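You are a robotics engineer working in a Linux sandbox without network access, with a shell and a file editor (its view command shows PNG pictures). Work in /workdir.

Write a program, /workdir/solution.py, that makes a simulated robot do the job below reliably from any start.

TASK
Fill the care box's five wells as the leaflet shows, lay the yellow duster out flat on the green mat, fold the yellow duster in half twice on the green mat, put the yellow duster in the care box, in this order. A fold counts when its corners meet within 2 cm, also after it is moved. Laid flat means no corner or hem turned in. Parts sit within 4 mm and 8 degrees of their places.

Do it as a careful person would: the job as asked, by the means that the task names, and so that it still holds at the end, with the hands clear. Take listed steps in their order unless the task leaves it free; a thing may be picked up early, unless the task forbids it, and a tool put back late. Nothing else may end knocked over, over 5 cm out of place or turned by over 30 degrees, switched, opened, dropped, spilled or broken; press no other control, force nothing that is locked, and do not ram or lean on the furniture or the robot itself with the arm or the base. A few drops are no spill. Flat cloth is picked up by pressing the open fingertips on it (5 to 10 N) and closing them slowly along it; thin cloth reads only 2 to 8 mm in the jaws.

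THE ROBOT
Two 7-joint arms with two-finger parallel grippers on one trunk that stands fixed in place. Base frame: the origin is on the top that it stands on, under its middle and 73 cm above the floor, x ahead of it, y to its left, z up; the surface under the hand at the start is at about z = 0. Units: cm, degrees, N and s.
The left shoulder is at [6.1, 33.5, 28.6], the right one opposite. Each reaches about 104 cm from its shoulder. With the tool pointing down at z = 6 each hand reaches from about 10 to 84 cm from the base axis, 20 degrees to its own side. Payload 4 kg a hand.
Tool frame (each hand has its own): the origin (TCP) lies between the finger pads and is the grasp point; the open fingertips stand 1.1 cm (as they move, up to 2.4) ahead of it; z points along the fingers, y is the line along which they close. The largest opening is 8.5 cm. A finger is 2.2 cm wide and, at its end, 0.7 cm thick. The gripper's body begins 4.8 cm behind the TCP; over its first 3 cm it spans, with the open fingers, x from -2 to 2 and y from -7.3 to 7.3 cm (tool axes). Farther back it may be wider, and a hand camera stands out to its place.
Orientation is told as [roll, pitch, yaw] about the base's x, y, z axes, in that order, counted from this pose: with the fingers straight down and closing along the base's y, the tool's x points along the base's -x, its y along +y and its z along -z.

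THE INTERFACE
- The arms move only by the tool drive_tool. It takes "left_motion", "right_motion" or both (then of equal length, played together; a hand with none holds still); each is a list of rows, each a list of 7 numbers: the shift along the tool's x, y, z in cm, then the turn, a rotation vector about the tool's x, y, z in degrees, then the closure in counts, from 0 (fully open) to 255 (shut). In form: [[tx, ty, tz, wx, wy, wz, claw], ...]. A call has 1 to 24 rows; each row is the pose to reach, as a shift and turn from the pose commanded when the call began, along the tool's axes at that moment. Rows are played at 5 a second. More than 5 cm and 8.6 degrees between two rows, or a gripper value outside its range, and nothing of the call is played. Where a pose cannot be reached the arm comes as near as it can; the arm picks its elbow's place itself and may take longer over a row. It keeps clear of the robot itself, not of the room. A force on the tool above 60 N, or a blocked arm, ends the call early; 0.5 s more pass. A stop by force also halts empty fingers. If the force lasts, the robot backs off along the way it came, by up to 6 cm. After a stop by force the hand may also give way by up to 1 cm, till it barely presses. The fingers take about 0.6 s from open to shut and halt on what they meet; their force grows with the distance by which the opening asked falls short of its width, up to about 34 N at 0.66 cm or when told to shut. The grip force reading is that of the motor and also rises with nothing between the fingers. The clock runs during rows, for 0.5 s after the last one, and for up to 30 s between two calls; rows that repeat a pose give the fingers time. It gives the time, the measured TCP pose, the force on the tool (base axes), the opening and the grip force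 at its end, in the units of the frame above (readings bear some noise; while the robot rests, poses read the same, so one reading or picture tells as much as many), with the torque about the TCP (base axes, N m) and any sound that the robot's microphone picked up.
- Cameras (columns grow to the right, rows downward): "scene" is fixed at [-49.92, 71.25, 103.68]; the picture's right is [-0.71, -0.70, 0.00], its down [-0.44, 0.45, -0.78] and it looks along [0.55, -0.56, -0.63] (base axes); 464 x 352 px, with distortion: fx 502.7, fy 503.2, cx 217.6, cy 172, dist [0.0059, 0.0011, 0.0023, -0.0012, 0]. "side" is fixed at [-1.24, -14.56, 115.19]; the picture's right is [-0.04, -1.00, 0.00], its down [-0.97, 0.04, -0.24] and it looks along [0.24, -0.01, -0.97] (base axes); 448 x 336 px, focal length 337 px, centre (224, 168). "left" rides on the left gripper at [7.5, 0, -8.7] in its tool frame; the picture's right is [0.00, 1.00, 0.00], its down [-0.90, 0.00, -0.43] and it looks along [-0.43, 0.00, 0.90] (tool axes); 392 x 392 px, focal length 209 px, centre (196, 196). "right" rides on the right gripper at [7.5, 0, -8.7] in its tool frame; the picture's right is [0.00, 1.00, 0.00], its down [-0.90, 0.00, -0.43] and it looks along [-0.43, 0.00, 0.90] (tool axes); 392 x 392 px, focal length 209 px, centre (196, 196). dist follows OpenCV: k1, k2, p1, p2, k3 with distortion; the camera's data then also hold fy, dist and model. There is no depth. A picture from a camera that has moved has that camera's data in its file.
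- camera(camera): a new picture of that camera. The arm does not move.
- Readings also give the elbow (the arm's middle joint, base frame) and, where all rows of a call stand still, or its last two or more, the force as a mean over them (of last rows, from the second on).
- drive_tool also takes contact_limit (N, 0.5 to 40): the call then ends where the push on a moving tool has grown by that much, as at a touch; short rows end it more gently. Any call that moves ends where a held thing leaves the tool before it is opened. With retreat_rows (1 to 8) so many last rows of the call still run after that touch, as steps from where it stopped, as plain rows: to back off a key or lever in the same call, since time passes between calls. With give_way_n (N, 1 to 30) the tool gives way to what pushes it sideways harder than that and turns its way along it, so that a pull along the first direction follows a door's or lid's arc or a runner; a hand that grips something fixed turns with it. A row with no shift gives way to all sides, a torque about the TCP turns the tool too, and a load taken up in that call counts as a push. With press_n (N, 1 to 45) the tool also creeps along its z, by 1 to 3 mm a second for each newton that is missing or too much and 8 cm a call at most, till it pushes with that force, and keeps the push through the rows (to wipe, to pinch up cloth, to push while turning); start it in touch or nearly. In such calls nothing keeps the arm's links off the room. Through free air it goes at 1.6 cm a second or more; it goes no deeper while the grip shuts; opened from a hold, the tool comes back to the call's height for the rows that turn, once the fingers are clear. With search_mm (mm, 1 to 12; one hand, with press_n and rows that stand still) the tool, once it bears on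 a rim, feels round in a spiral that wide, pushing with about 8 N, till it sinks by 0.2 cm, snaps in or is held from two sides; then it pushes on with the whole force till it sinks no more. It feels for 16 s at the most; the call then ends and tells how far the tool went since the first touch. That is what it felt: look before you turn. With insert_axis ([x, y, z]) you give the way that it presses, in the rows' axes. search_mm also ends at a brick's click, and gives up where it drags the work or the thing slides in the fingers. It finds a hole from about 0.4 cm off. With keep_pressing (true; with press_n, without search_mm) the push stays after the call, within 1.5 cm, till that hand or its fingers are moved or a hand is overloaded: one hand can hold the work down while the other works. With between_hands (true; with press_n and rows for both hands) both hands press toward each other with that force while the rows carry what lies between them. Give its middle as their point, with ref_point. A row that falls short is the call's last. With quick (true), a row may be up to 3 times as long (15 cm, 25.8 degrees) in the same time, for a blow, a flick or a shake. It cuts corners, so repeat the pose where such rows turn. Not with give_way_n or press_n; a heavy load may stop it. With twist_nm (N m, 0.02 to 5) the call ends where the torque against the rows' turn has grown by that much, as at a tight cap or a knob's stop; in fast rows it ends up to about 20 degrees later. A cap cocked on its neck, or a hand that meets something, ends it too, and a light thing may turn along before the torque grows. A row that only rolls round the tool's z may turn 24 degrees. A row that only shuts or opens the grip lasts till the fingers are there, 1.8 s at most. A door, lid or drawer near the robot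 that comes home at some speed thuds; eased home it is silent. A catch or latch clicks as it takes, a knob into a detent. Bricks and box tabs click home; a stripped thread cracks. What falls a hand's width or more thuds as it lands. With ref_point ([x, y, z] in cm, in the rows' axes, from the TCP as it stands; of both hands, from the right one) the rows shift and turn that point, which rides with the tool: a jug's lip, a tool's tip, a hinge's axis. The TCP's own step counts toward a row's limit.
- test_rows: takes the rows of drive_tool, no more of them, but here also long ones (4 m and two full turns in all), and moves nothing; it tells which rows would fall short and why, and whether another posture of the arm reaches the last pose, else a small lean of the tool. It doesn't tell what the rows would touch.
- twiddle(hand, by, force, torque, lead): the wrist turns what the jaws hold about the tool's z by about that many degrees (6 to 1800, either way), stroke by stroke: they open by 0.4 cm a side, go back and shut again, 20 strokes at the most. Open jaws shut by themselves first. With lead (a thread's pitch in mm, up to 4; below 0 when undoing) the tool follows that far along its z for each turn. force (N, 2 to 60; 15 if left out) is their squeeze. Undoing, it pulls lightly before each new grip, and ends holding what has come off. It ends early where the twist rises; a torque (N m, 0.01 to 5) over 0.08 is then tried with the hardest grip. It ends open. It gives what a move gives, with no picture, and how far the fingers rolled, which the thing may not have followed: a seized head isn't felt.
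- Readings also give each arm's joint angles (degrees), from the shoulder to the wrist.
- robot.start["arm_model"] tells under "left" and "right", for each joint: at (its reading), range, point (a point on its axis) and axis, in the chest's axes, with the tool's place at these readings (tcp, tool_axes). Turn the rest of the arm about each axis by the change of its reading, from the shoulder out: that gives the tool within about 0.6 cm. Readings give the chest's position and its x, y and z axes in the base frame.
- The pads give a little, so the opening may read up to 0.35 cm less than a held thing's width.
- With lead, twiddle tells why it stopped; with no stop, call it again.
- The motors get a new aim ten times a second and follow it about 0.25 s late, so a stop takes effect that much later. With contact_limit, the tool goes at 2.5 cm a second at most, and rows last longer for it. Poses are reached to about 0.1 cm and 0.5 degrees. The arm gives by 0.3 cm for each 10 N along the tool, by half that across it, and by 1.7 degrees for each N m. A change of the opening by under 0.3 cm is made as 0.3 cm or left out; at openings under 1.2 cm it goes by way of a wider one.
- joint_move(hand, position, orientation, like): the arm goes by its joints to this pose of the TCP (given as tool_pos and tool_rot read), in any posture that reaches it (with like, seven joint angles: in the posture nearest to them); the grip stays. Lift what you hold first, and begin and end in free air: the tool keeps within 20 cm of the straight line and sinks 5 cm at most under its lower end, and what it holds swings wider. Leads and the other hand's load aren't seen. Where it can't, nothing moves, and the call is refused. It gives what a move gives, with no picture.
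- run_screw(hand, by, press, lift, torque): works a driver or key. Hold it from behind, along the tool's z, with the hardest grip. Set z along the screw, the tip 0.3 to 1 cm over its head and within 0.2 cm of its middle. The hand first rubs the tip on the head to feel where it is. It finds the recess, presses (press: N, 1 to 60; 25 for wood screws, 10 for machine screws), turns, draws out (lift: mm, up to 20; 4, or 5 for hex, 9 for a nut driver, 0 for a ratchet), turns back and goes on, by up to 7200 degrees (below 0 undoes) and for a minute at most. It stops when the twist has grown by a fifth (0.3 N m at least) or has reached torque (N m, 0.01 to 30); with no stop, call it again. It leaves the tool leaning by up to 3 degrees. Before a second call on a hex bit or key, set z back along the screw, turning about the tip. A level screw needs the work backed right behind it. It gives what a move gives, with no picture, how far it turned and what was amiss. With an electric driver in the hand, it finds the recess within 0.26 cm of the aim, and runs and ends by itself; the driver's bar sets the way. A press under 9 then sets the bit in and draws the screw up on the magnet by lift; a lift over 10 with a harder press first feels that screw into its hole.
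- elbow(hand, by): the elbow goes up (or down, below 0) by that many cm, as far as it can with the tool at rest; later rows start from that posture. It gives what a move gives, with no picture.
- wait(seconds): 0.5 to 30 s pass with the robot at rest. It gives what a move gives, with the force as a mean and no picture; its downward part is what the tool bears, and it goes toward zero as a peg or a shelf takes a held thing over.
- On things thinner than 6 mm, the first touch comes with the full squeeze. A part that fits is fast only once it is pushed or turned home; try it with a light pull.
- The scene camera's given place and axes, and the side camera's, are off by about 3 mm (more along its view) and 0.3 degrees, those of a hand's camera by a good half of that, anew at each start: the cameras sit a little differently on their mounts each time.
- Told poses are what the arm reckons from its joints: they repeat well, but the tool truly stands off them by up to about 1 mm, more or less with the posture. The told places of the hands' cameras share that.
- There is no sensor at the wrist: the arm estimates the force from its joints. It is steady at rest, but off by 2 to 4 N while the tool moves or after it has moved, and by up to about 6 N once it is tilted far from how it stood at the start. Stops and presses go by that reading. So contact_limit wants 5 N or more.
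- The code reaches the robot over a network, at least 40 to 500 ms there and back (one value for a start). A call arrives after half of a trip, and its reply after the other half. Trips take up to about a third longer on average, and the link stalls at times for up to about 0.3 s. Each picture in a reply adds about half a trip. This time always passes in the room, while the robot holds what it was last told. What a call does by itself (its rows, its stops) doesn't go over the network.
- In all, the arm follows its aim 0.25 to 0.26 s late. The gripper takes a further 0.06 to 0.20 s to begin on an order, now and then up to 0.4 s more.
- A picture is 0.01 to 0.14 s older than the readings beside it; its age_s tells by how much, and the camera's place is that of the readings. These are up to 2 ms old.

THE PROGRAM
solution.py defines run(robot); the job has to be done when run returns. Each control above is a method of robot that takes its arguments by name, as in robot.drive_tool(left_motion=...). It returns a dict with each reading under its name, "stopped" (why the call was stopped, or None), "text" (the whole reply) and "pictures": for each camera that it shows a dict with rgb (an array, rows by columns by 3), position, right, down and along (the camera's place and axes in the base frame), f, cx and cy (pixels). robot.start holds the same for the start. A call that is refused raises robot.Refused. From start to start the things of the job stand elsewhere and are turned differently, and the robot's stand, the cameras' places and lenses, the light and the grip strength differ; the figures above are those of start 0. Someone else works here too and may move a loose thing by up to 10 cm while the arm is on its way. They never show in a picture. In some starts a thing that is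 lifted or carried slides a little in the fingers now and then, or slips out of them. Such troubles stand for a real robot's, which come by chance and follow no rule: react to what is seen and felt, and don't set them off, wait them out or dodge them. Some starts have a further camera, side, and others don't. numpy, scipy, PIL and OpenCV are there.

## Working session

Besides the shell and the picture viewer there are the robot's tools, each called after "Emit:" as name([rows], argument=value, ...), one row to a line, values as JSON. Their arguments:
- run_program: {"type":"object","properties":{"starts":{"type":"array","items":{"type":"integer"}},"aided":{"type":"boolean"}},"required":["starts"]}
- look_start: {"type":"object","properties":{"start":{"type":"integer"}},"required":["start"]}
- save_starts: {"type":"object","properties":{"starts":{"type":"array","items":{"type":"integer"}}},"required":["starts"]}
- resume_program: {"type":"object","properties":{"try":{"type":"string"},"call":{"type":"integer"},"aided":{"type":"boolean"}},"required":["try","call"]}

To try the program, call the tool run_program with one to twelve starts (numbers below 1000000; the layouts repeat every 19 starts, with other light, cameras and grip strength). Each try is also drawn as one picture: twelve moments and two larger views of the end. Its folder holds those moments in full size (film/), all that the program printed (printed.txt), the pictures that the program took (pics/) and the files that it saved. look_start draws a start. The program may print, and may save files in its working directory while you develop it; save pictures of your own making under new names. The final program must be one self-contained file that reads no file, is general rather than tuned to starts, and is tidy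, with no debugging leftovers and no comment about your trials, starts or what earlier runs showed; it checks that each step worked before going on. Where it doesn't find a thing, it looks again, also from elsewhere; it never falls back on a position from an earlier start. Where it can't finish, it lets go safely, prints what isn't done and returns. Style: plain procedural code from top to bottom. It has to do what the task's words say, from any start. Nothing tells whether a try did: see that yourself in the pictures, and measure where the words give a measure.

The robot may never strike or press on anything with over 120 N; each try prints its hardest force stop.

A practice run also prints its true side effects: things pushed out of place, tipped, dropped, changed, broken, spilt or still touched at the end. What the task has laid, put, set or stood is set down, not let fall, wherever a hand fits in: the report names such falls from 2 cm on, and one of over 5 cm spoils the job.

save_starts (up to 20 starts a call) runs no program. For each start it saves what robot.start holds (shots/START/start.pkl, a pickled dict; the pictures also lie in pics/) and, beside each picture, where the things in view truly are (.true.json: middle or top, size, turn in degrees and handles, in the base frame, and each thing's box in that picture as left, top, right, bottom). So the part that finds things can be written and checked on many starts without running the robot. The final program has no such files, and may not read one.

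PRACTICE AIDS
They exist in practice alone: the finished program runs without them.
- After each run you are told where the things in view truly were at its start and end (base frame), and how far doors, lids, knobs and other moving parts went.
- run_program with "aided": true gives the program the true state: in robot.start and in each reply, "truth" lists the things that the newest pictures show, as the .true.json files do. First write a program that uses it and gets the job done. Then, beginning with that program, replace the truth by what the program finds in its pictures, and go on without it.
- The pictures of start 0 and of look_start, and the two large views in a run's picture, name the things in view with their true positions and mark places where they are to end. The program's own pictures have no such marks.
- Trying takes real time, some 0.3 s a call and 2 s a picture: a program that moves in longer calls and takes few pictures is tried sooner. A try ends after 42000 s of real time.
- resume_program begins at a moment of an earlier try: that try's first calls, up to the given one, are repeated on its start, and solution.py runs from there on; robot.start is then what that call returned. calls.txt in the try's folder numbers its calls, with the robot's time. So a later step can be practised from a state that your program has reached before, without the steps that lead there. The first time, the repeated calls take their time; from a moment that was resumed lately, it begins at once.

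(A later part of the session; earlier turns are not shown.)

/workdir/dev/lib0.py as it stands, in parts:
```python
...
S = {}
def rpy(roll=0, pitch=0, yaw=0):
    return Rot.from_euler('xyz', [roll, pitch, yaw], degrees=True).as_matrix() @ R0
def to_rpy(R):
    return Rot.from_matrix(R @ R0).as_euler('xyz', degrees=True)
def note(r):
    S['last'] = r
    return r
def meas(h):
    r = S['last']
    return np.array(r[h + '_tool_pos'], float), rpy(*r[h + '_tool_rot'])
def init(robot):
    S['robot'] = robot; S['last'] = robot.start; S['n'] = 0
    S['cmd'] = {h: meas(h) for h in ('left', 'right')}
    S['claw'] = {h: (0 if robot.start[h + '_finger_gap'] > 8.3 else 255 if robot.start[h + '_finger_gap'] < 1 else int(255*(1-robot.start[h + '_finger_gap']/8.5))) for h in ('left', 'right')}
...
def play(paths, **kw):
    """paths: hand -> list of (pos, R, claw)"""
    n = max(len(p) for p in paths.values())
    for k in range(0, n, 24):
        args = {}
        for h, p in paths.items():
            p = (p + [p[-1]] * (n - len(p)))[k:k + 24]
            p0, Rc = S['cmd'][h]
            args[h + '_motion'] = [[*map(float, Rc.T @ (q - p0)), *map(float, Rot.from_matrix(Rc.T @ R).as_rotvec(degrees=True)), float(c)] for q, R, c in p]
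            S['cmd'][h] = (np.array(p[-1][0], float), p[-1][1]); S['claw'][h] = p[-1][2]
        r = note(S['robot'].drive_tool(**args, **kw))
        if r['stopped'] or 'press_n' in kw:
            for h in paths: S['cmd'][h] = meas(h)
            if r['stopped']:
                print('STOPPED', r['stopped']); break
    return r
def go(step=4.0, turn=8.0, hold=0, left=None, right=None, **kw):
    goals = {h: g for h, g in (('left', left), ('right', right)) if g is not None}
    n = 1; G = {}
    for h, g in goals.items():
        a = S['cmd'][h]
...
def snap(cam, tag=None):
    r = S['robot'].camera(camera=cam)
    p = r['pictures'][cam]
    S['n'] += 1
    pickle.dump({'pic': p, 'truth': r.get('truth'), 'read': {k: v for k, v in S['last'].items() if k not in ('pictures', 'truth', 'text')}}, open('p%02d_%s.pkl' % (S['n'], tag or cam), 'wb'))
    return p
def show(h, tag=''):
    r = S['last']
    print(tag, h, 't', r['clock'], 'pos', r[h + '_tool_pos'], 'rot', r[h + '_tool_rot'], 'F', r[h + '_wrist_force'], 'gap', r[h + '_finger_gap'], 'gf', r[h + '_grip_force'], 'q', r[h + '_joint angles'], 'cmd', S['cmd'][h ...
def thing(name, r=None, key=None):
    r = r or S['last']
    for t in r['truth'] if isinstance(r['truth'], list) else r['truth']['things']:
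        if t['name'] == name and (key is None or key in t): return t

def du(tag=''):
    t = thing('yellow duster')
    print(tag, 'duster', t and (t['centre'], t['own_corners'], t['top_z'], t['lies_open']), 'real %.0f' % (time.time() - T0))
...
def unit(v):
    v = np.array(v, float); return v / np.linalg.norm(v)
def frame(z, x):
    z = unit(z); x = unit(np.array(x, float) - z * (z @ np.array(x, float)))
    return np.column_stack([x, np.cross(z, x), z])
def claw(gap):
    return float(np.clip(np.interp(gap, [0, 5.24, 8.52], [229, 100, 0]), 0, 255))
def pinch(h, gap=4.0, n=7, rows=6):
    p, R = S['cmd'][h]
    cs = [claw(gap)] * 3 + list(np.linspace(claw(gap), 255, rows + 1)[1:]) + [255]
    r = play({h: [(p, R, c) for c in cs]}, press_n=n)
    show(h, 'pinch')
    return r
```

Emit:
run_program(starts=[0,1,5], aided=true)

```text
start 0: the program crashed; ended at 12 s after 6 calls; force stops 0; side effects: none; picture: runs/004_start0/film.png
truly, at the start (base frame, cm): oak oil bottle middle [14.6, -15.5, 5.3], turned 42.0 degrees; beeswax jar middle [5.4, -23.9, 2.4], turned 27.0 degrees; green touch-up pot middle [17.6, -32.7, 2.8], turned -34.0 degrees; blue touch-up pot middle [14.8, -26.2, 2.8], turned -96.0 degrees; cork block middle [22.6, -16.7, 3.5], turned 106.0 degrees; yellow duster middle [39.3, 41.0, 1.8], its own corners [[46.7, 43.2, 0.1], [38.9, 39.1, 1.3], [25.6, 41.4, 0.1], [42.0, 50.7, 0.1]], 30% lying open; green mat top [39.5, 8.5, 0.2], turned -90.0 degrees; care box top [44.1, -28.5, 0.8], turned -90.0 degrees; care leaflet middle [65.4, -34.0, 13.3], turned -90.0 degrees; care box middle [41.0, -28.5, 1.8], turned -90.0 degrees
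truly, at the end (base frame, cm): oak oil bottle middle [14.6, -15.5, 5.3], turned 42.0 degrees; beeswax jar middle [5.4, -23.9, 2.4], turned 27.0 degrees; green touch-up pot middle [17.6, -32.7, 2.8], turned -34.0 degrees; blue touch-up pot middle [14.8, -26.2, 2.8], turned -96.0 degrees; cork block middle [22.6, -16.7, 3.5], turned 106.0 degrees; yellow duster middle [39.3, 41.0, 1.8], its own corners [[46.7, 43.2, 0.1], [38.9, 39.1, 1.3], [25.6, 41.4, 0.1], [42.0, 50.7, 0.1]], 30% lying open; green mat top [39.5, 8.5, 0.2], turned -90.0 degrees; care box top [44.1, -28.5, 0.8], turned -90.0 degrees; care box middle [41.0, -28.5, 1.8], turned -90.0 degrees; care leaflet middle [65.4, -34.0, 13.3], turned -90.0 degrees
wall 19:27:19
 duster ([39.3, 41.0, 1.8], [[46.7, 43.2, 0.1], [38.9, 39.1, 1.3], [25.6, 41.4, 0.1], [42.0, 50.7, 0.1]], 6.2, 0.3) real 0
 left t 3.6 pos [36.6, 33.68, 20.7] rot [-0.2, 8.7, -1.1] F [0.6, 0.0, -1.8] gap 4.17 gf 0.0 q [-22.6, 15.3, -26.2, 111.4, 6.9, 63.7, 174.2] cmd [33.8  41.34 18.  ]
 right t 3.6 pos [30.45, -17.95, 32.16] rot [60.4, 60.8, -43.2] F [0.6, 2.6, 2.5] gap 8.52 gf 0.1 q [-92.7, 65.1, -100.4, 144.9, -21.8, 20.9, 120.2] cmd [ 24.24 -13.49  32.  ]
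 left t 7.8 pos [31.42, 33.53, 5.17] rot [0.1, -2.9, -1.1] F [-0.3, 0.5, -0.4] gap 4.17 gf 0.1 q [-14.8, 25.9, -17.0, 143.2, 39.7, 11.6, 141.7] cmd [27.8  41.34  2.8 ]
pinch left t 10.9 pos [31.53, 33.56, 3.56] rot [0.0, -2.9, -1.2] F [0.1, 0.3, -0.9] gap 0.0 gf 27.3 q [-8.5, 28.8, -9.1, 144.0, 43.4, 6.3, 138.8] cmd [31.53 33.56  3.56]
 duster ([39.3, 41.0, 1.8], [[46.7, 43.2, 0.1], [38.9, 39.1, 1.3], [25.6, 41.4, 0.1], [42.0, 50.7, 0.1]], 6.2, 0.3) real 52
Traceback (most recent call last):
  File "solution.py", line 98, in run
    play({'left': [(np.array([g[0] + 0.4 * k, g[1], 3 + 3.5 * k]), S['cmd']['left'][1], 255) for k in range(1, 14)]}); show('left'); du()
    ~~~~^^^^^^^^^^^^^^^^^^^^^^^^^^^^^^^^^^^^^^^^^^^^^^^^^^^^^^^^^^^^^^^^^^^^^^^^^^^^^^^^^^^^^^^^^^^^^^^^^^^^^^^^^^^^^
  File "solution.py", line 33, in play
    r = note(S['robot'].drive_tool(**args, **kw))
             ~~~~~~~~~~~~~~~~~~~~~^^^^^^^^^^^^^^
Refused: row 1 steps farther than a row can; nothing moved

start 1: the program crashed; ended at 12 s after 6 calls; force stops 0; side effects: none; picture: runs/004_start1/film.png
truly, at the start (base frame, cm): oak oil bottle middle [6.6, -23.9, 5.3], turned -45.0 degrees; beeswax jar middle [13.6, -23.2, 2.4], turned -16.0 degrees; green touch-up pot middle [10.3, -12.3, 2.8], turned -127.0 degrees; blue touch-up pot middle [21.2, -28.5, 2.8], turned -79.0 degrees; cork block middle [22.1, -17.3, 3.5], turned -139.0 degrees; yellow duster middle [32.5, 42.0, 1.8], its own corners [[41.5, 45.8, 0.1], [32.3, 39.0, 0.1], [19.2, 40.4, 0.1], [35.4, 51.7, 0.1]], 33% lying open; green mat top [39.5, 13.5, 0.2], turned -90.0 degrees; care box top [44.1, -23.5, 0.8], turned -90.0 degrees; care box middle [41.0, -23.5, 1.8], turned -90.0 degrees; care leaflet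 middle [65.4, -29.0, 13.3], turned -90.0 degrees
truly, at the end (base frame, cm): oak oil bottle middle [6.6, -23.9, 5.3], turned -45.0 degrees; beeswax jar middle [13.6, -23.2, 2.4], turned -16.0 degrees; green touch-up pot middle [10.3, -12.3, 2.8], turned -127.0 degrees; blue touch-up pot middle [21.2, -28.5, 2.8], turned -79.0 degrees; cork block middle [22.1, -17.3, 3.5], turned -139.0 degrees; yellow duster middle [32.6, 41.9, 1.7], its own corners [[41.5, 45.8, 0.1], [32.4, 38.9, 0.1], [19.2, 40.4, 0.1], [35.4, 51.7, 0.1]], 32% lying open; green mat top [39.5, 13.5, 0.2], turned -90.0 degrees; care box top [44.1, -23.5, 0.8], turned -90.0 degrees; care box middle [41.0, -23.5, 1.8], turned -90.0 degrees; care leaflet middle [65.4, -29.0, 13.3], turned -90.0 degrees
wall 19:27:14
 duster ([32.5, 42.0, 1.8], [[41.5, 45.8, 0.1], [32.3, 39.0, 0.1], [19.2, 40.4, 0.1], [35.4, 51.7, 0.1]], 7.5, 0.33) real 0
 left t 3.7 pos [34.35, 36.7, 19.68] rot [0.1, 8.8, 5.0] F [1.2, 0.9, 0.6] gap 4.16 gf 0.0 q [-46.8, 18.4, -49.5, 115.3, 14.5, 62.3, 164.8] cmd [27.38 40.66 18.  ]
 right t 3.7 pos [31.31, -11.31, 30.78] rot [55.9, 57.9, -41.7] F [1.2, -1.7, 2.0] gap 8.53 gf 0.0 q [-75.1, 38.0, -78.4, 145.0, -73.1, 36.2, 175.1] cmd [25.42 -9.53 32.  ]
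 left t 8.5 pos [29.29, 36.91, 5.28] rot [-0.3, -2.9, 5.0] F [-1.5, 3.8, 0.8] gap 4.16 gf 0.3 q [-59.7, 62.2, -86.1, 145.3, 79.5, 64.9, 92.1] cmd [21.38 40.66  2.8 ]
pinch left t 11.4 pos [29.49, 36.93, 4.33] rot [-0.1, -2.3, 5.0] F [-1.2, 2.1, 0.8] gap 0.0 gf 15.6 q [-58.4, 63.5, -83.8, 144.8, 81.2, 65.0, 91.5] cmd [29.49 36.93  4.33]
 duster ([32.6, 41.9, 1.7], [[41.5, 45.8, 0.1], [32.4, 38.9, 0.1], [19.2, 40.4, 0.1], [35.4, 51.7, 0.1]], 7.3, 0.33) real 77
Traceback (most recent call last):
  File "solution.py", line 98, in run
    play({'left': [(np.array([g[0] + 0.4 * k, g[1], 3 + 3.5 * k]), S['cmd']['left'][1], 255) for k in range(1, 14)]}); show('left'); du()
    ~~~~^^^^^^^^^^^^^^^^^^^^^^^^^^^^^^^^^^^^^^^^^^^^^^^^^^^^^^^^^^^^^^^^^^^^^^^^^^^^^^^^^^^^^^^^^^^^^^^^^^^^^^^^^^^^^
  File "solution.py", line 33, in play
    r = note(S['robot'].drive_tool(**args, **kw))
             ~~~~~~~~~~~~~~~~~~~~~^^^^^^^^^^^^^^
Refused: row 1 steps farther than a row can; nothing moved

start 5: the program crashed; ended at 17 s after 6 calls; force stops 0; side effects: care duster is still touched; picture: runs/004_start5/film.png
truly, at the start (base frame, cm): oak oil bottle middle [23.9, -24.1, 5.3], turned 55.0 degrees; beeswax jar middle [20.0, 6.2, 2.4], turned -49.0 degrees; green touch-up pot middle [22.3, -9.0, 2.8], turned 164.0 degrees; blue touch-up pot middle [11.6, -13.8, 2.8], turned 58.0 degrees; cork block middle [15.7, -24.3, 3.5], turned -144.0 degrees; yellow duster middle [37.6, 67.8, 1.8], its own corners [[46.4, 68.7, 0.1], [36.5, 67.8, 0.3], [23.8, 70.0, 0.1], [43.3, 73.4, 0.1]], 29% lying open; green mat top [39.5, 33.5, 0.2], turned -90.0 degrees; care box top [44.1, -3.5, 0.8], turned -90.0 degrees; care box middle [41.0, -3.5, 1.8], turned -90.0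 degrees; care leaflet middle [65.4, -9.0, 13.3], turned -90.0 degrees
truly, at the end (base frame, cm): oak oil bottle middle [23.9, -24.1, 5.3], turned 55.0 degrees; beeswax jar middle [20.0, 6.2, 2.4], turned -49.0 degrees; green touch-up pot middle [22.3, -9.0, 2.8], turned 164.0 degrees; blue touch-up pot middle [11.6, -13.8, 2.8], turned 58.0 degrees; cork block middle [15.7, -24.3, 3.5], turned -144.0 degrees; yellow duster middle [37.4, 67.7, 1.6], its own corners [[46.4, 68.7, 0.1], [36.4, 67.7, 0.4], [23.4, 69.0, 0.5], [42.1, 75.2, 0.1]], 26% lying open; green mat top [39.5, 33.5, 0.2], turned -90.0 degrees; care box top [44.1, -3.5, 0.8], turned -90.0 degrees; care box middle [41.0, -3.5, 1.8], turned -90.0 degrees; care leaflet middle [65.4, -9.0, 13.3], turned -90.0 degrees
wall 19:27:19
 duster ([37.6, 67.8, 1.8], [[46.4, 68.7, 0.1], [36.5, 67.8, 0.3], [23.8, 70.0, 0.1], [43.3, 73.4, 0.1]], 7.1, 0.29) real 0
 left t 4.3 pos [36.19, 66.15, 19.42] rot [-0.2, 9.1, -7.0] F [0.8, 0.0, 1.1] gap 4.16 gf 0.0 q [-18.2, 32.5, 39.3, 91.2, -13.1, 67.9, -113.9] cmd [31.97 69.65 18.  ]
 right t 4.3 pos [31.3, 7.06, 31.8] rot [58.2, 66.0, -38.1] F [0.5, -2.8, -2.2] gap 8.51 gf 0.2 q [64.8, 24.3, 51.0, 144.8, -114.6, 86.5, 175.3] cmd [29.18  7.88 32.  ]
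 left t 7.7 pos [30.94, 65.83, 3.97] rot [-0.1, -2.8, -7.2] F [0.7, 0.0, 0.4] gap 4.16 gf 0.0 q [-37.1, 38.4, 25.3, 114.7, -34.1, 33.3, -86.1] cmd [25.97 69.65  2.8 ]
pinch left t 17.0 pos [31.08, 66.0, 2.72] rot [0.4, -2.7, -7.0] F [-0.4, 2.4, 7.2] gap 0.8 gf 5.8 q [-37.6, 40.0, 24.2, 115.0, -35.7, 31.0, -85.2] cmd [31.08 66.    2.72]
 duster ([37.4, 67.7, 1.6], [[46.4, 68.7, 0.1], [36.4, 67.7, 0.4], [23.4, 69.0, 0.5], [42.1, 75.2, 0.1]], 6.2, 0.26) real 212
Traceback (most recent call last):
  File "solution.py", line 98, in run
    play({'left': [(np.array([g[0] + 0.4 * k, g[1], 3 + 3.5 * k]), S['cmd']['left'][1], 255) for k in range(1, 14)]}); show('left'); du()
    ~~~~^^^^^^^^^^^^^^^^^^^^^^^^^^^^^^^^^^^^^^^^^^^^^^^^^^^^^^^^^^^^^^^^^^^^^^^^^^^^^^^^^^^^^^^^^^^^^^^^^^^^^^^^^^^^^
  File "solution.py", line 33, in play
    r = note(S['robot'].drive_tool(**args, **kw))
             ~~~~~~~~~~~~~~~~~~~~~^^^^^^^^^^^^^^
Refused: row 1 steps farther than a row can; nothing moved
```

```bash
cd /workdir; ls runs; for d in runs/00[4-6]*; do echo $d; cat $d/printed.txt; done
```

```text
002_start0
003_start0
004_start0
004_start1
004_start5
runs/004_start0
wall 19:27:19
 duster ([39.3, 41.0, 1.8], [[46.7, 43.2, 0.1], [38.9, 39.1, 1.3], [25.6, 41.4, 0.1], [42.0, 50.7, 0.1]], 6.2, 0.3) real 0
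 left t 3.6 pos [36.6, 33.68, 20.7] rot [-0.2, 8.7, -1.1] F [0.6, 0.0, -1.8] gap 4.17 gf 0.0 q [-22.6, 15.3, -26.2, 111.4, 6.9, 63.7, 174.2] cmd [33.8  41.34 18.  ]
 right t 3.6 pos [30.45, -17.95, 32.16] rot [60.4, 60.8, -43.2] F [0.6, 2.6, 2.5] gap 8.52 gf 0.1 q [-92.7, 65.1, -100.4, 144.9, -21.8, 20.9, 120.2] cmd [ 24.24 -13.49  32.  ]
 left t 7.8 pos [31.42, 33.53, 5.17] rot [0.1, -2.9, -1.1] F [-0.3, 0.5, -0.4] gap 4.17 gf 0.1 q [-14.8, 25.9, -17.0, 143.2, 39.7, 11.6, 141.7] cmd [27.8  41.34  2.8 ]
pinch left t 10.9 pos [31.53, 33.56, 3.56] rot [0.0, -2.9, -1.2] F [0.1, 0.3, -0.9] gap 0.0 gf 27.3 q [-8.5, 28.8, -9.1, 144.0, 43.4, 6.3, 138.8] cmd [31.53 33.56  3.56]
 duster ([39.3, 41.0, 1.8], [[46.7, 43.2, 0.1], [38.9, 39.1, 1.3], [25.6, 41.4, 0.1], [42.0, 50.7, 0.1]], 6.2, 0.3) real 52
Traceback (most recent call last):
  File "solution.py", line 98, in run
    play({'left': [(np.array([g[0] + 0.4 * k, g[1], 3 + 3.5 * k]), S['cmd']['left'][1], 255) for k in range(1, 14)]}); show('left'); du()
    ~~~~^^^^^^^^^^^^^^^^^^^^^^^^^^^^^^^^^^^^^^^^^^^^^^^^^^^^^^^^^^^^^^^^^^^^^^^^^^^^^^^^^^^^^^^^^^^^^^^^^^^^^^^^^^^^^
  File "solution.py", line 33, in play
    r = note(S['robot'].drive_tool(**args, **kw))
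             ~~~~~~~~~~~~~~~~~~~~~^^^^^^^^^^^^^^
Refused: row 1 steps farther than a row can; nothing moved
runs/004_start1
wall 19:27:14
 duster ([32.5, 42.0, 1.8], [[41.5, 45.8, 0.1], [32.3, 39.0, 0.1], [19.2, 40.4, 0.1], [35.4, 51.7, 0.1]], 7.5, 0.33) real 0
 left t 3.7 pos [34.35, 36.7, 19.68] rot [0.1, 8.8, 5.0] F [1.2, 0.9, 0.6] gap 4.16 gf 0.0 q [-46.8, 18.4, -49.5, 115.3, 14.5, 62.3, 164.8] cmd [27.38 40.66 18.  ]
 right t 3.7 pos [31.31, -11.31, 30.78] rot [55.9, 57.9, -41.7] F [1.2, -1.7, 2.0] gap 8.53 gf 0.0 q [-75.1, 38.0, -78.4, 145.0, -73.1, 36.2, 175.1] cmd [25.42 -9.53 32.  ]
 left t 8.5 pos [29.29, 36.91, 5.28] rot [-0.3, -2.9, 5.0] F [-1.5, 3.8, 0.8] gap 4.16 gf 0.3 q [-59.7, 62.2, -86.1, 145.3, 79.5, 64.9, 92.1] cmd [21.38 40.66  2.8 ]
pinch left t 11.4 pos [29.49, 36.93, 4.33] rot [-0.1, -2.3, 5.0] F [-1.2, 2.1, 0.8] gap 0.0 gf 15.6 q [-58.4, 63.5, -83.8, 144.8, 81.2, 65.0, 91.5] cmd [29.49 36.93  4.33]
 duster ([32.6, 41.9, 1.7], [[41.5, 45.8, 0.1], [32.4, 38.9, 0.1], [19.2, 40.4, 0.1], [35.4, 51.7, 0.1]], 7.3, 0.33) real 77
Traceback (most recent call last):
  File "solution.py", line 98, in run
    play({'left': [(np.array([g[0] + 0.4 * k, g[1], 3 + 3.5 * k]), S['cmd']['left'][1], 255) for k in range(1, 14)]}); show('left'); du()
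    ~~~~^^^^^^^^^^^^^^^^^^^^^^^^^^^^^^^^^^^^^^^^^^^^^^^^^^^^^^^^^^^^^^^^^^^^^^^^^^^^^^^^^^^^^^^^^^^^^^^^^^^^^^^^^^^^^
  File "solution.py", line 33, in play
    r = note(S['robot'].drive_tool(**args, **kw))
             ~~~~~~~~~~~~~~~~~~~~~^^^^^^^^^^^^^^
Refused: row 1 steps farther than a row can; nothing moved
runs/004_start5
wall 19:27:19
 duster ([37.6, 67.8, 1.8], [[46.4, 68.7, 0.1], [36.5, 67.8, 0.3], [23.8, 70.0, 0.1], [43.3, 73.4, 0.1]], 7.1, 0.29) real 0
 left t 4.3 pos [36.19, 66.15, 19.42] rot [-0.2, 9.1, -7.0] F [0.8, 0.0, 1.1] gap 4.16 gf 0.0 q [-18.2, 32.5, 39.3, 91.2, -13.1, 67.9, -113.9] cmd [31.97 69.65 18.  ]
 right t 4.3 pos [31.3, 7.06, 31.8] rot [58.2, 66.0, -38.1] F [0.5, -2.8, -2.2] gap 8.51 gf 0.2 q [64.8, 24.3, 51.0, 144.8, -114.6, 86.5, 175.3] cmd [29.18  7.88 32.  ]
 left t 7.7 pos [30.94, 65.83, 3.97] rot [-0.1, -2.8, -7.2] F [0.7, 0.0, 0.4] gap 4.16 gf 0.0 q [-37.1, 38.4, 25.3, 114.7, -34.1, 33.3, -86.1] cmd [25.97 69.65  2.8 ]
pinch left t 17.0 pos [31.08, 66.0, 2.72] rot [0.4, -2.7, -7.0] F [-0.4, 2.4, 7.2] gap 0.8 gf 5.8 q [-37.6, 40.0, 24.2, 115.0, -35.7, 31.0, -85.2] cmd [31.08 66.    2.72]
 duster ([37.4, 67.7, 1.6], [[46.4, 68.7, 0.1], [36.4, 67.7, 0.4], [23.4, 69.0, 0.5], [42.1, 75.2, 0.1]], 6.2, 0.26) real 212
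Traceback (most recent call last):
  File "solution.py", line 98, in run
    play({'left': [(np.array([g[0] + 0.4 * k, g[1], 3 + 3.5 * k]), S['cmd']['left'][1], 255) for k in range(1, 14)]}); show('left'); du()
    ~~~~^^^^^^^^^^^^^^^^^^^^^^^^^^^^^^^^^^^^^^^^^^^^^^^^^^^^^^^^^^^^^^^^^^^^^^^^^^^^^^^^^^^^^^^^^^^^^^^^^^^^^^^^^^^^^
  File "solution.py", line 33, in play
    r = note(S['robot'].drive_tool(**args, **kw))
             ~~~~~~~~~~~~~~~~~~~~~^^^^^^^^^^^^^^
Refused: row 1 steps farther than a row can; nothing moved
```

```bash
cd /workdir; cat > dev/kin.py <<'E'
import pickle, numpy as np
from scipy.spatial.transform import Rotation as Rot
np.set_printoptions(precision=2, suppress=True, linewidth=200)
def fk(m, q):
    R=np.eye(3); t=np.zeros(3); P=[];A=[]
    for a,p,ax,qq in zip(m['at'],m['point'],m['axis'],q):
        p=np.array(p); ax=np.array(ax)/np.linalg.norm(ax)
        P.append(R@p+t); A.append(R@ax)
        r=Rot.from_rotvec(ax*np.radians(qq-a)).as_matrix()
        t=t+R@(p-r@p); R=R@r
    return R@np.array(m['tcp'])+t, R@np.array(m['tool_axes']).T, np.array(P), np.array(A)
if __name__=='__main__':
  for s in (0,5):
    d=pickle.load(open(f'shots/{s}/start.pkl','rb'))
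    for h in ('left','right'):
        p,R,P,A=fk(d['arm_model'][h],np.zeros(7)); print(h,p,'\n',R,'\n',np.hstack([P,A]))
  for s in range(19):
    d=pickle.load(open(f'shots/{s}/start.pkl','rb'))
    print(s,d['left_joint angles'],d['right_joint angles'],d['left_tool_rot'],d['right_tool_rot'])
E
python3 dev/kin.py
```

```text
left [  6.    32.87 104.47] 
 [[-1.  0.  0.]
 [-0. -1. -0.]
 [ 0. -0.  1.]] 
 [[  6.    33.   -12.83   0.     0.    -1.  ]
 [  6.    33.53   0.     0.     1.     0.  ]
 [  5.99  34.17  21.04  -0.    -0.     1.  ]
 [  6.    33.55  42.08   0.     1.    -0.  ]
 [  5.99  32.91  62.92  -0.     0.     1.  ]
 [  5.99  32.88  73.52   0.     1.    -0.  ]
 [  6.    32.87  90.27   0.    -0.     1.  ]]
right [  6.01 -32.87 104.46] 
 [[-1.  0. -0.]
 [-0. -1. -0.]
 [-0. -0.  1.]] 
 [[  6.   -33.   -12.83   0.     0.     1.  ]
 [  6.   -33.54   0.     0.     1.     0.  ]
 [  6.   -34.18  21.04   0.     0.    -1.  ]
 [  6.   -33.54  42.07  -0.     1.     0.  ]
 [  6.   -32.91  62.92  -0.     0.    -1.  ]
 [  6.   -32.89  73.51  -0.     1.     0.  ]
 [  6.   -32.87  90.26   0.     0.    -1.  ]]
left [  6.    32.85 104.47] 
 [[-1.  0.  0.]
 [-0. -1.  0.]
 [ 0.  0.  1.]] 
 [[  6.    33.   -12.83   0.     0.    -1.  ]
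 [  6.    33.54   0.    -0.     1.     0.  ]
 [  6.    34.18  21.04   0.    -0.     1.  ]
 [  6.    33.54  42.08  -0.     1.    -0.  ]
 [  6.    32.91  62.93   0.     0.     1.  ]
 [  5.99  32.88  73.52  -0.     1.    -0.  ]
 [  6.    32.86  90.27   0.     0.     1.  ]]
right [  6.01 -32.87 104.46] 
 [[-1.  0. -0.]
 [-0. -1.  0.]
 [-0.  0.  1.]] 
 [[  6.   -33.   -12.83   0.     0.     1.  ]
 [  6.   -33.54  -0.     0.     1.     0.  ]
 [  6.   -34.18  21.04  -0.     0.    -1.  ]
 [  6.   -33.54  42.08  -0.     1.    -0.  ]
 [  6.   -32.9   62.92   0.     0.    -1.  ]
 [  6.   -32.89  73.51  -0.     1.    -0.  ]
 [  6.01 -32.87  90.25   0.    -0.    -1.  ]]
0 [7.1, 21.9, -30.7, 87.3, 11.4, 73.9, 140.8] [-42.4, 33.8, -82.5, 86.6, 33.5, 88.6, 140.5] [0.0, 0.0, 0.0] [0.0, 0.0, 0.0]
1 [-18.2, 33.8, -45.6, 82.5, 24.5, 73.9, 150.7] [-3.1, 21.2, -40.3, 91.5, 14.2, 72.5, 140.3] [0.0, -0.1, 0.1] [0.0, 0.0, -0.1]
2 [-5.7, 20.1, 35.1, 83.8, -11.6, 79.7, -138.9] [45.4, 22.1, -0.2, 88.5, 0.1, 69.4, 134.4] [0.0, 0.0, 0.0] [0.0, 0.0, 0.0]
3 [34.0, 23.3, 69.6, 83.8, -22.1, 87.7, -145.3] [13.6, 21.5, -24.8, 80.0, 9.0, 80.5, 141.9] [-0.2, -0.3, 0.2] [-0.1, 0.0, 0.2]
4 [-7.2, 6.4, 24.0, 98.0, -2.7, 75.9, -148.3] [55.1, 27.0, 5.6, 63.1, -2.6, 90.1, 129.8] [0.1, -0.1, 0.0] [0.0, 0.1, -0.1]
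5 [-1.9, 31.4, 37.9, 81.3, -19.4, 74.0, -138.7] [52.5, 24.9, 4.2, 74.0, -1.8, 81.1, 131.6] [0.0, 0.1, -0.2] [0.0, 0.0, 0.0]
6 [-16.9, 29.8, -53.0, 80.3, 23.6, 81.5, 144.1] [1.1, 20.7, -37.9, 83.9, 12.8, 79.6, 140.5] [0.0, 0.1, 0.1] [0.1, -0.1, 0.0]
7 [-5.1, 14.2, -32.7, 95.9, 8.0, 72.2, 150.8] [-4.8, 22.4, -41.4, 96.1, 16.0, 67.5, 139.4] [0.0, 0.0, 0.1] [0.0, -0.1, 0.1]
8 [28.4, 27.9, 62.6, 90.0, -25.2, 77.5, -143.0] [47.2, 21.3, 0.0, 74.0, 0.0, 84.8, 132.9] [0.0, 0.0, 0.0] [0.0, 0.0, 0.1]
9 [1.0, 7.1, 35.5, 97.3, -4.2, 77.0, -144.8] [51.8, 24.6, 4.1, 77.6, -1.7, 77.8, 132.2] [0.0, 0.0, 0.0] [0.0, 0.0, -0.1]
10 [13.5, 8.4, 47.8, 91.7, -6.3, 82.6, -145.2] [52.3, 25.6, 2.7, 68.8, -1.2, 85.6, 130.2] [0.0, -0.1, 0.0] [0.1, 0.0, 0.0]
11 [-2.3, 10.6, 21.9, 89.3, -4.0, 80.8, -155.5] [47.0, 21.4, 0.3, 79.6, -0.2, 78.9, 133.7] [0.0, 0.0, 0.0] [0.1, -0.1, 0.3]
12 [-12.8, 11.3, 27.1, 92.9, -5.2, 77.1, -139.3] [50.8, 26.8, 0.9, 80.1, -0.4, 73.0, 130.2] [0.0, 0.0, 0.0] [0.0, 0.0, 0.0]
13 [-32.3, 40.1, -73.9, 82.5, 38.4, 85.5, 139.5] [-6.5, 19.7, -43.8, 88.0, 13.8, 77.8, 141.4] [0.0, -0.1, 0.0] [0.0, 0.0, 0.0]
14 [-20.1, 25.3, 23.2, 83.1, -10.1, 73.6, -135.9] [49.6, 26.9, -0.2, 82.2, 0.2, 70.9, 130.2] [0.0, 0.0, 0.0] [-0.1, 0.0, 0.0]
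15 [34.7, 24.2, 76.2, 94.9, -23.9, 79.9, -135.3] [36.3, 17.2, -8.5, 86.4, 2.6, 76.6, 135.0] [0.0, 0.0, 0.0] [0.0, 0.0, 0.0]
16 [-0.5, 16.1, 30.6, 91.6, -8.4, 74.7, -147.7] [40.1, 18.2, -5.2, 83.0, 1.7, 78.9, 134.6] [-0.1, 0.1, 0.1] [0.0, 0.0, 0.0]
17 [15.8, 29.9, 53.5, 79.7, -24.3, 82.2, -143.1] [39.2, 18.0, -5.8, 85.4, 1.8, 76.7, 134.9] [-0.3, -0.2, 0.3] [0.0, 0.0, 0.0]
18 [16.7, 30.0, 49.1, 86.9, -23.2, 73.7, -144.7] [25.5, 28.1, -16.2, 80.2, 7.9, 72.8, 137.8] [0.0, 0.0, -0.1] [0.0, 0.0, 0.0]
```

```bash
cd /workdir; python3 - <<'E'
s=open('dev/lib0.py').read()
s=s.replace("""        if r['stopped'] or 'press_n' in kw:
            for h in paths: S['cmd'][h] = meas(h)
            if r['stopped']:
                print('STOPPED', r['stopped']); break
""","""        for h in paths:
            if r['stopped'] or 'press_n' in kw or np.linalg.norm(meas(h)[0] - S['cmd'][h][0]) > 0.6:
                if 'press_n' not in kw: print('SHORT', h, S['cmd'][h][0], meas(h)[0], [l for l in r['text'].split('\\n') if not l.startswith(('left_', 'right_', 'chest', 'clock'))])
                S['cmd'][h] = meas(h)
        if r['stopped']:
            print('STOPPED', r['stopped']); break
""")
s+='''
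SH = {'left': np.array([6, 33, 28.58]), 'right': np.array([6, -33, 28.58])}
def natural(h, p, R):
    w = np.array(p, float) - 30.95 * R[:, 2] - SH[h]
    d = np.linalg.norm(w); a, b = 42.08, 31.44
    az = np.arctan2(w[1], w[0]); dd = np.clip(d, 12, a + b - .01)
    q4 = np.pi - np.arccos((a * a + b * b - dd * dd) / (2 * a * b))
    q2 = np.arccos(w[2] / d) - np.arccos((a * a + dd * dd - b * b) / (2 * a * dd))
    M = Rot.from_euler('ZY', [az, q2 + q4]).as_matrix().T @ R @ np.diag([-1., -1, 1])
    q5, q6, q7 = Rot.from_matrix(M).as_euler('ZYZ')
    if abs(q5) > np.pi / 2 + .3:
        q5, q6, q7 = q5 - np.sign(q5) * np.pi, -q6, q7 - np.sign(q7) * np.pi
    s = 1 if h == 'left' else -1
    return np.degrees([-s * az, q2, 0, q4, s * q5, q6, s * q7]), d
def jmove(h, p, R):
    q, d = natural(h, p, R)
    r = note(S['robot'].joint_move(hand=h, position=[float(v) for v in p], orientation=[float(v) for v in to_rpy(R)], like=[float(v) for v in q]))
    S['cmd'][h] = meas(h)
    print('jmove like', q, d); show(h)
def down(h, p, yaw, lo=28.0, hi=71):
    """tool x towards yaw (or opposite), tilted about its y as little as needed"""
    az = np.degrees(np.arctan2(p[1] - SH[h][1], p[0] - SH[h][0]))
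    if abs((yaw - az + 180) % 360 - 180) > 90: yaw += 180
    for t in sorted(range(-35, 61), key=abs):
        R = Rot.from_euler('ZY', [yaw, -t], degrees=True).as_matrix() @ np.diag([1., -1, -1])
        if lo <= natural(h, p, R)[1] <= hi: return R, t
    return None, None
'''
open('dev/lib0.py','w').write(s)
E
cat > dev/e3.py <<'E'
def run(robot):
    init(robot)
    print('wall', time.strftime('%H:%M:%S'))
    du()
    d = thing('yellow duster'); mat = np.array(thing('green mat')['top'])
    c = np.array(d['own_corners'][2]); m = np.array(d['centre'])
    u = unit([*(m - c)[:2], 0]); yaw = np.degrees(np.arctan2(u[1], u[0]))
    g = c + 2.2 * u; g[2] = 0
    R, t = down('left', g + [0, 0, 2], yaw); print('tilt', t)
    H = np.array([42, mat[1] + 3, 47.0])
    jmove('right', [40, H[1] - 26, 28], frame([0.2, 1, -0.15], [-1, 0, 0]))
    z = R[:, 2]; ext = 2.3 * -z[2] + 1.1 * abs(R[2, 0])
    tcp = g - 2.3 * z + [0, 0, 1.1 * abs(R[2, 0]) + 0.5]
    jmove('left', tcp - 14 * z, R)
    snap('left')
    go(left=(tcp, R, claw(4)), step=3); show('left')
    pinch('left'); du(); print(S['last']['text'])
    go(left=(S['cmd']['left'][0] + [3, 0, 12],), step=3); show('left')
    go(left=(H, frame([0, 0, -1], [1, 0, 0])), step=3, hold=2); show('left'); du()
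    snap('right'); snap('left')
    for a in (60, 120):
        go(left=(None, rpy(0, 0, 180 + a))); du(); snap('right')
    print('wall', time.strftime('%H:%M:%S'))
E
cat dev/lib0.py dev/e3.py > solution.py
```

```text
(no output)
```

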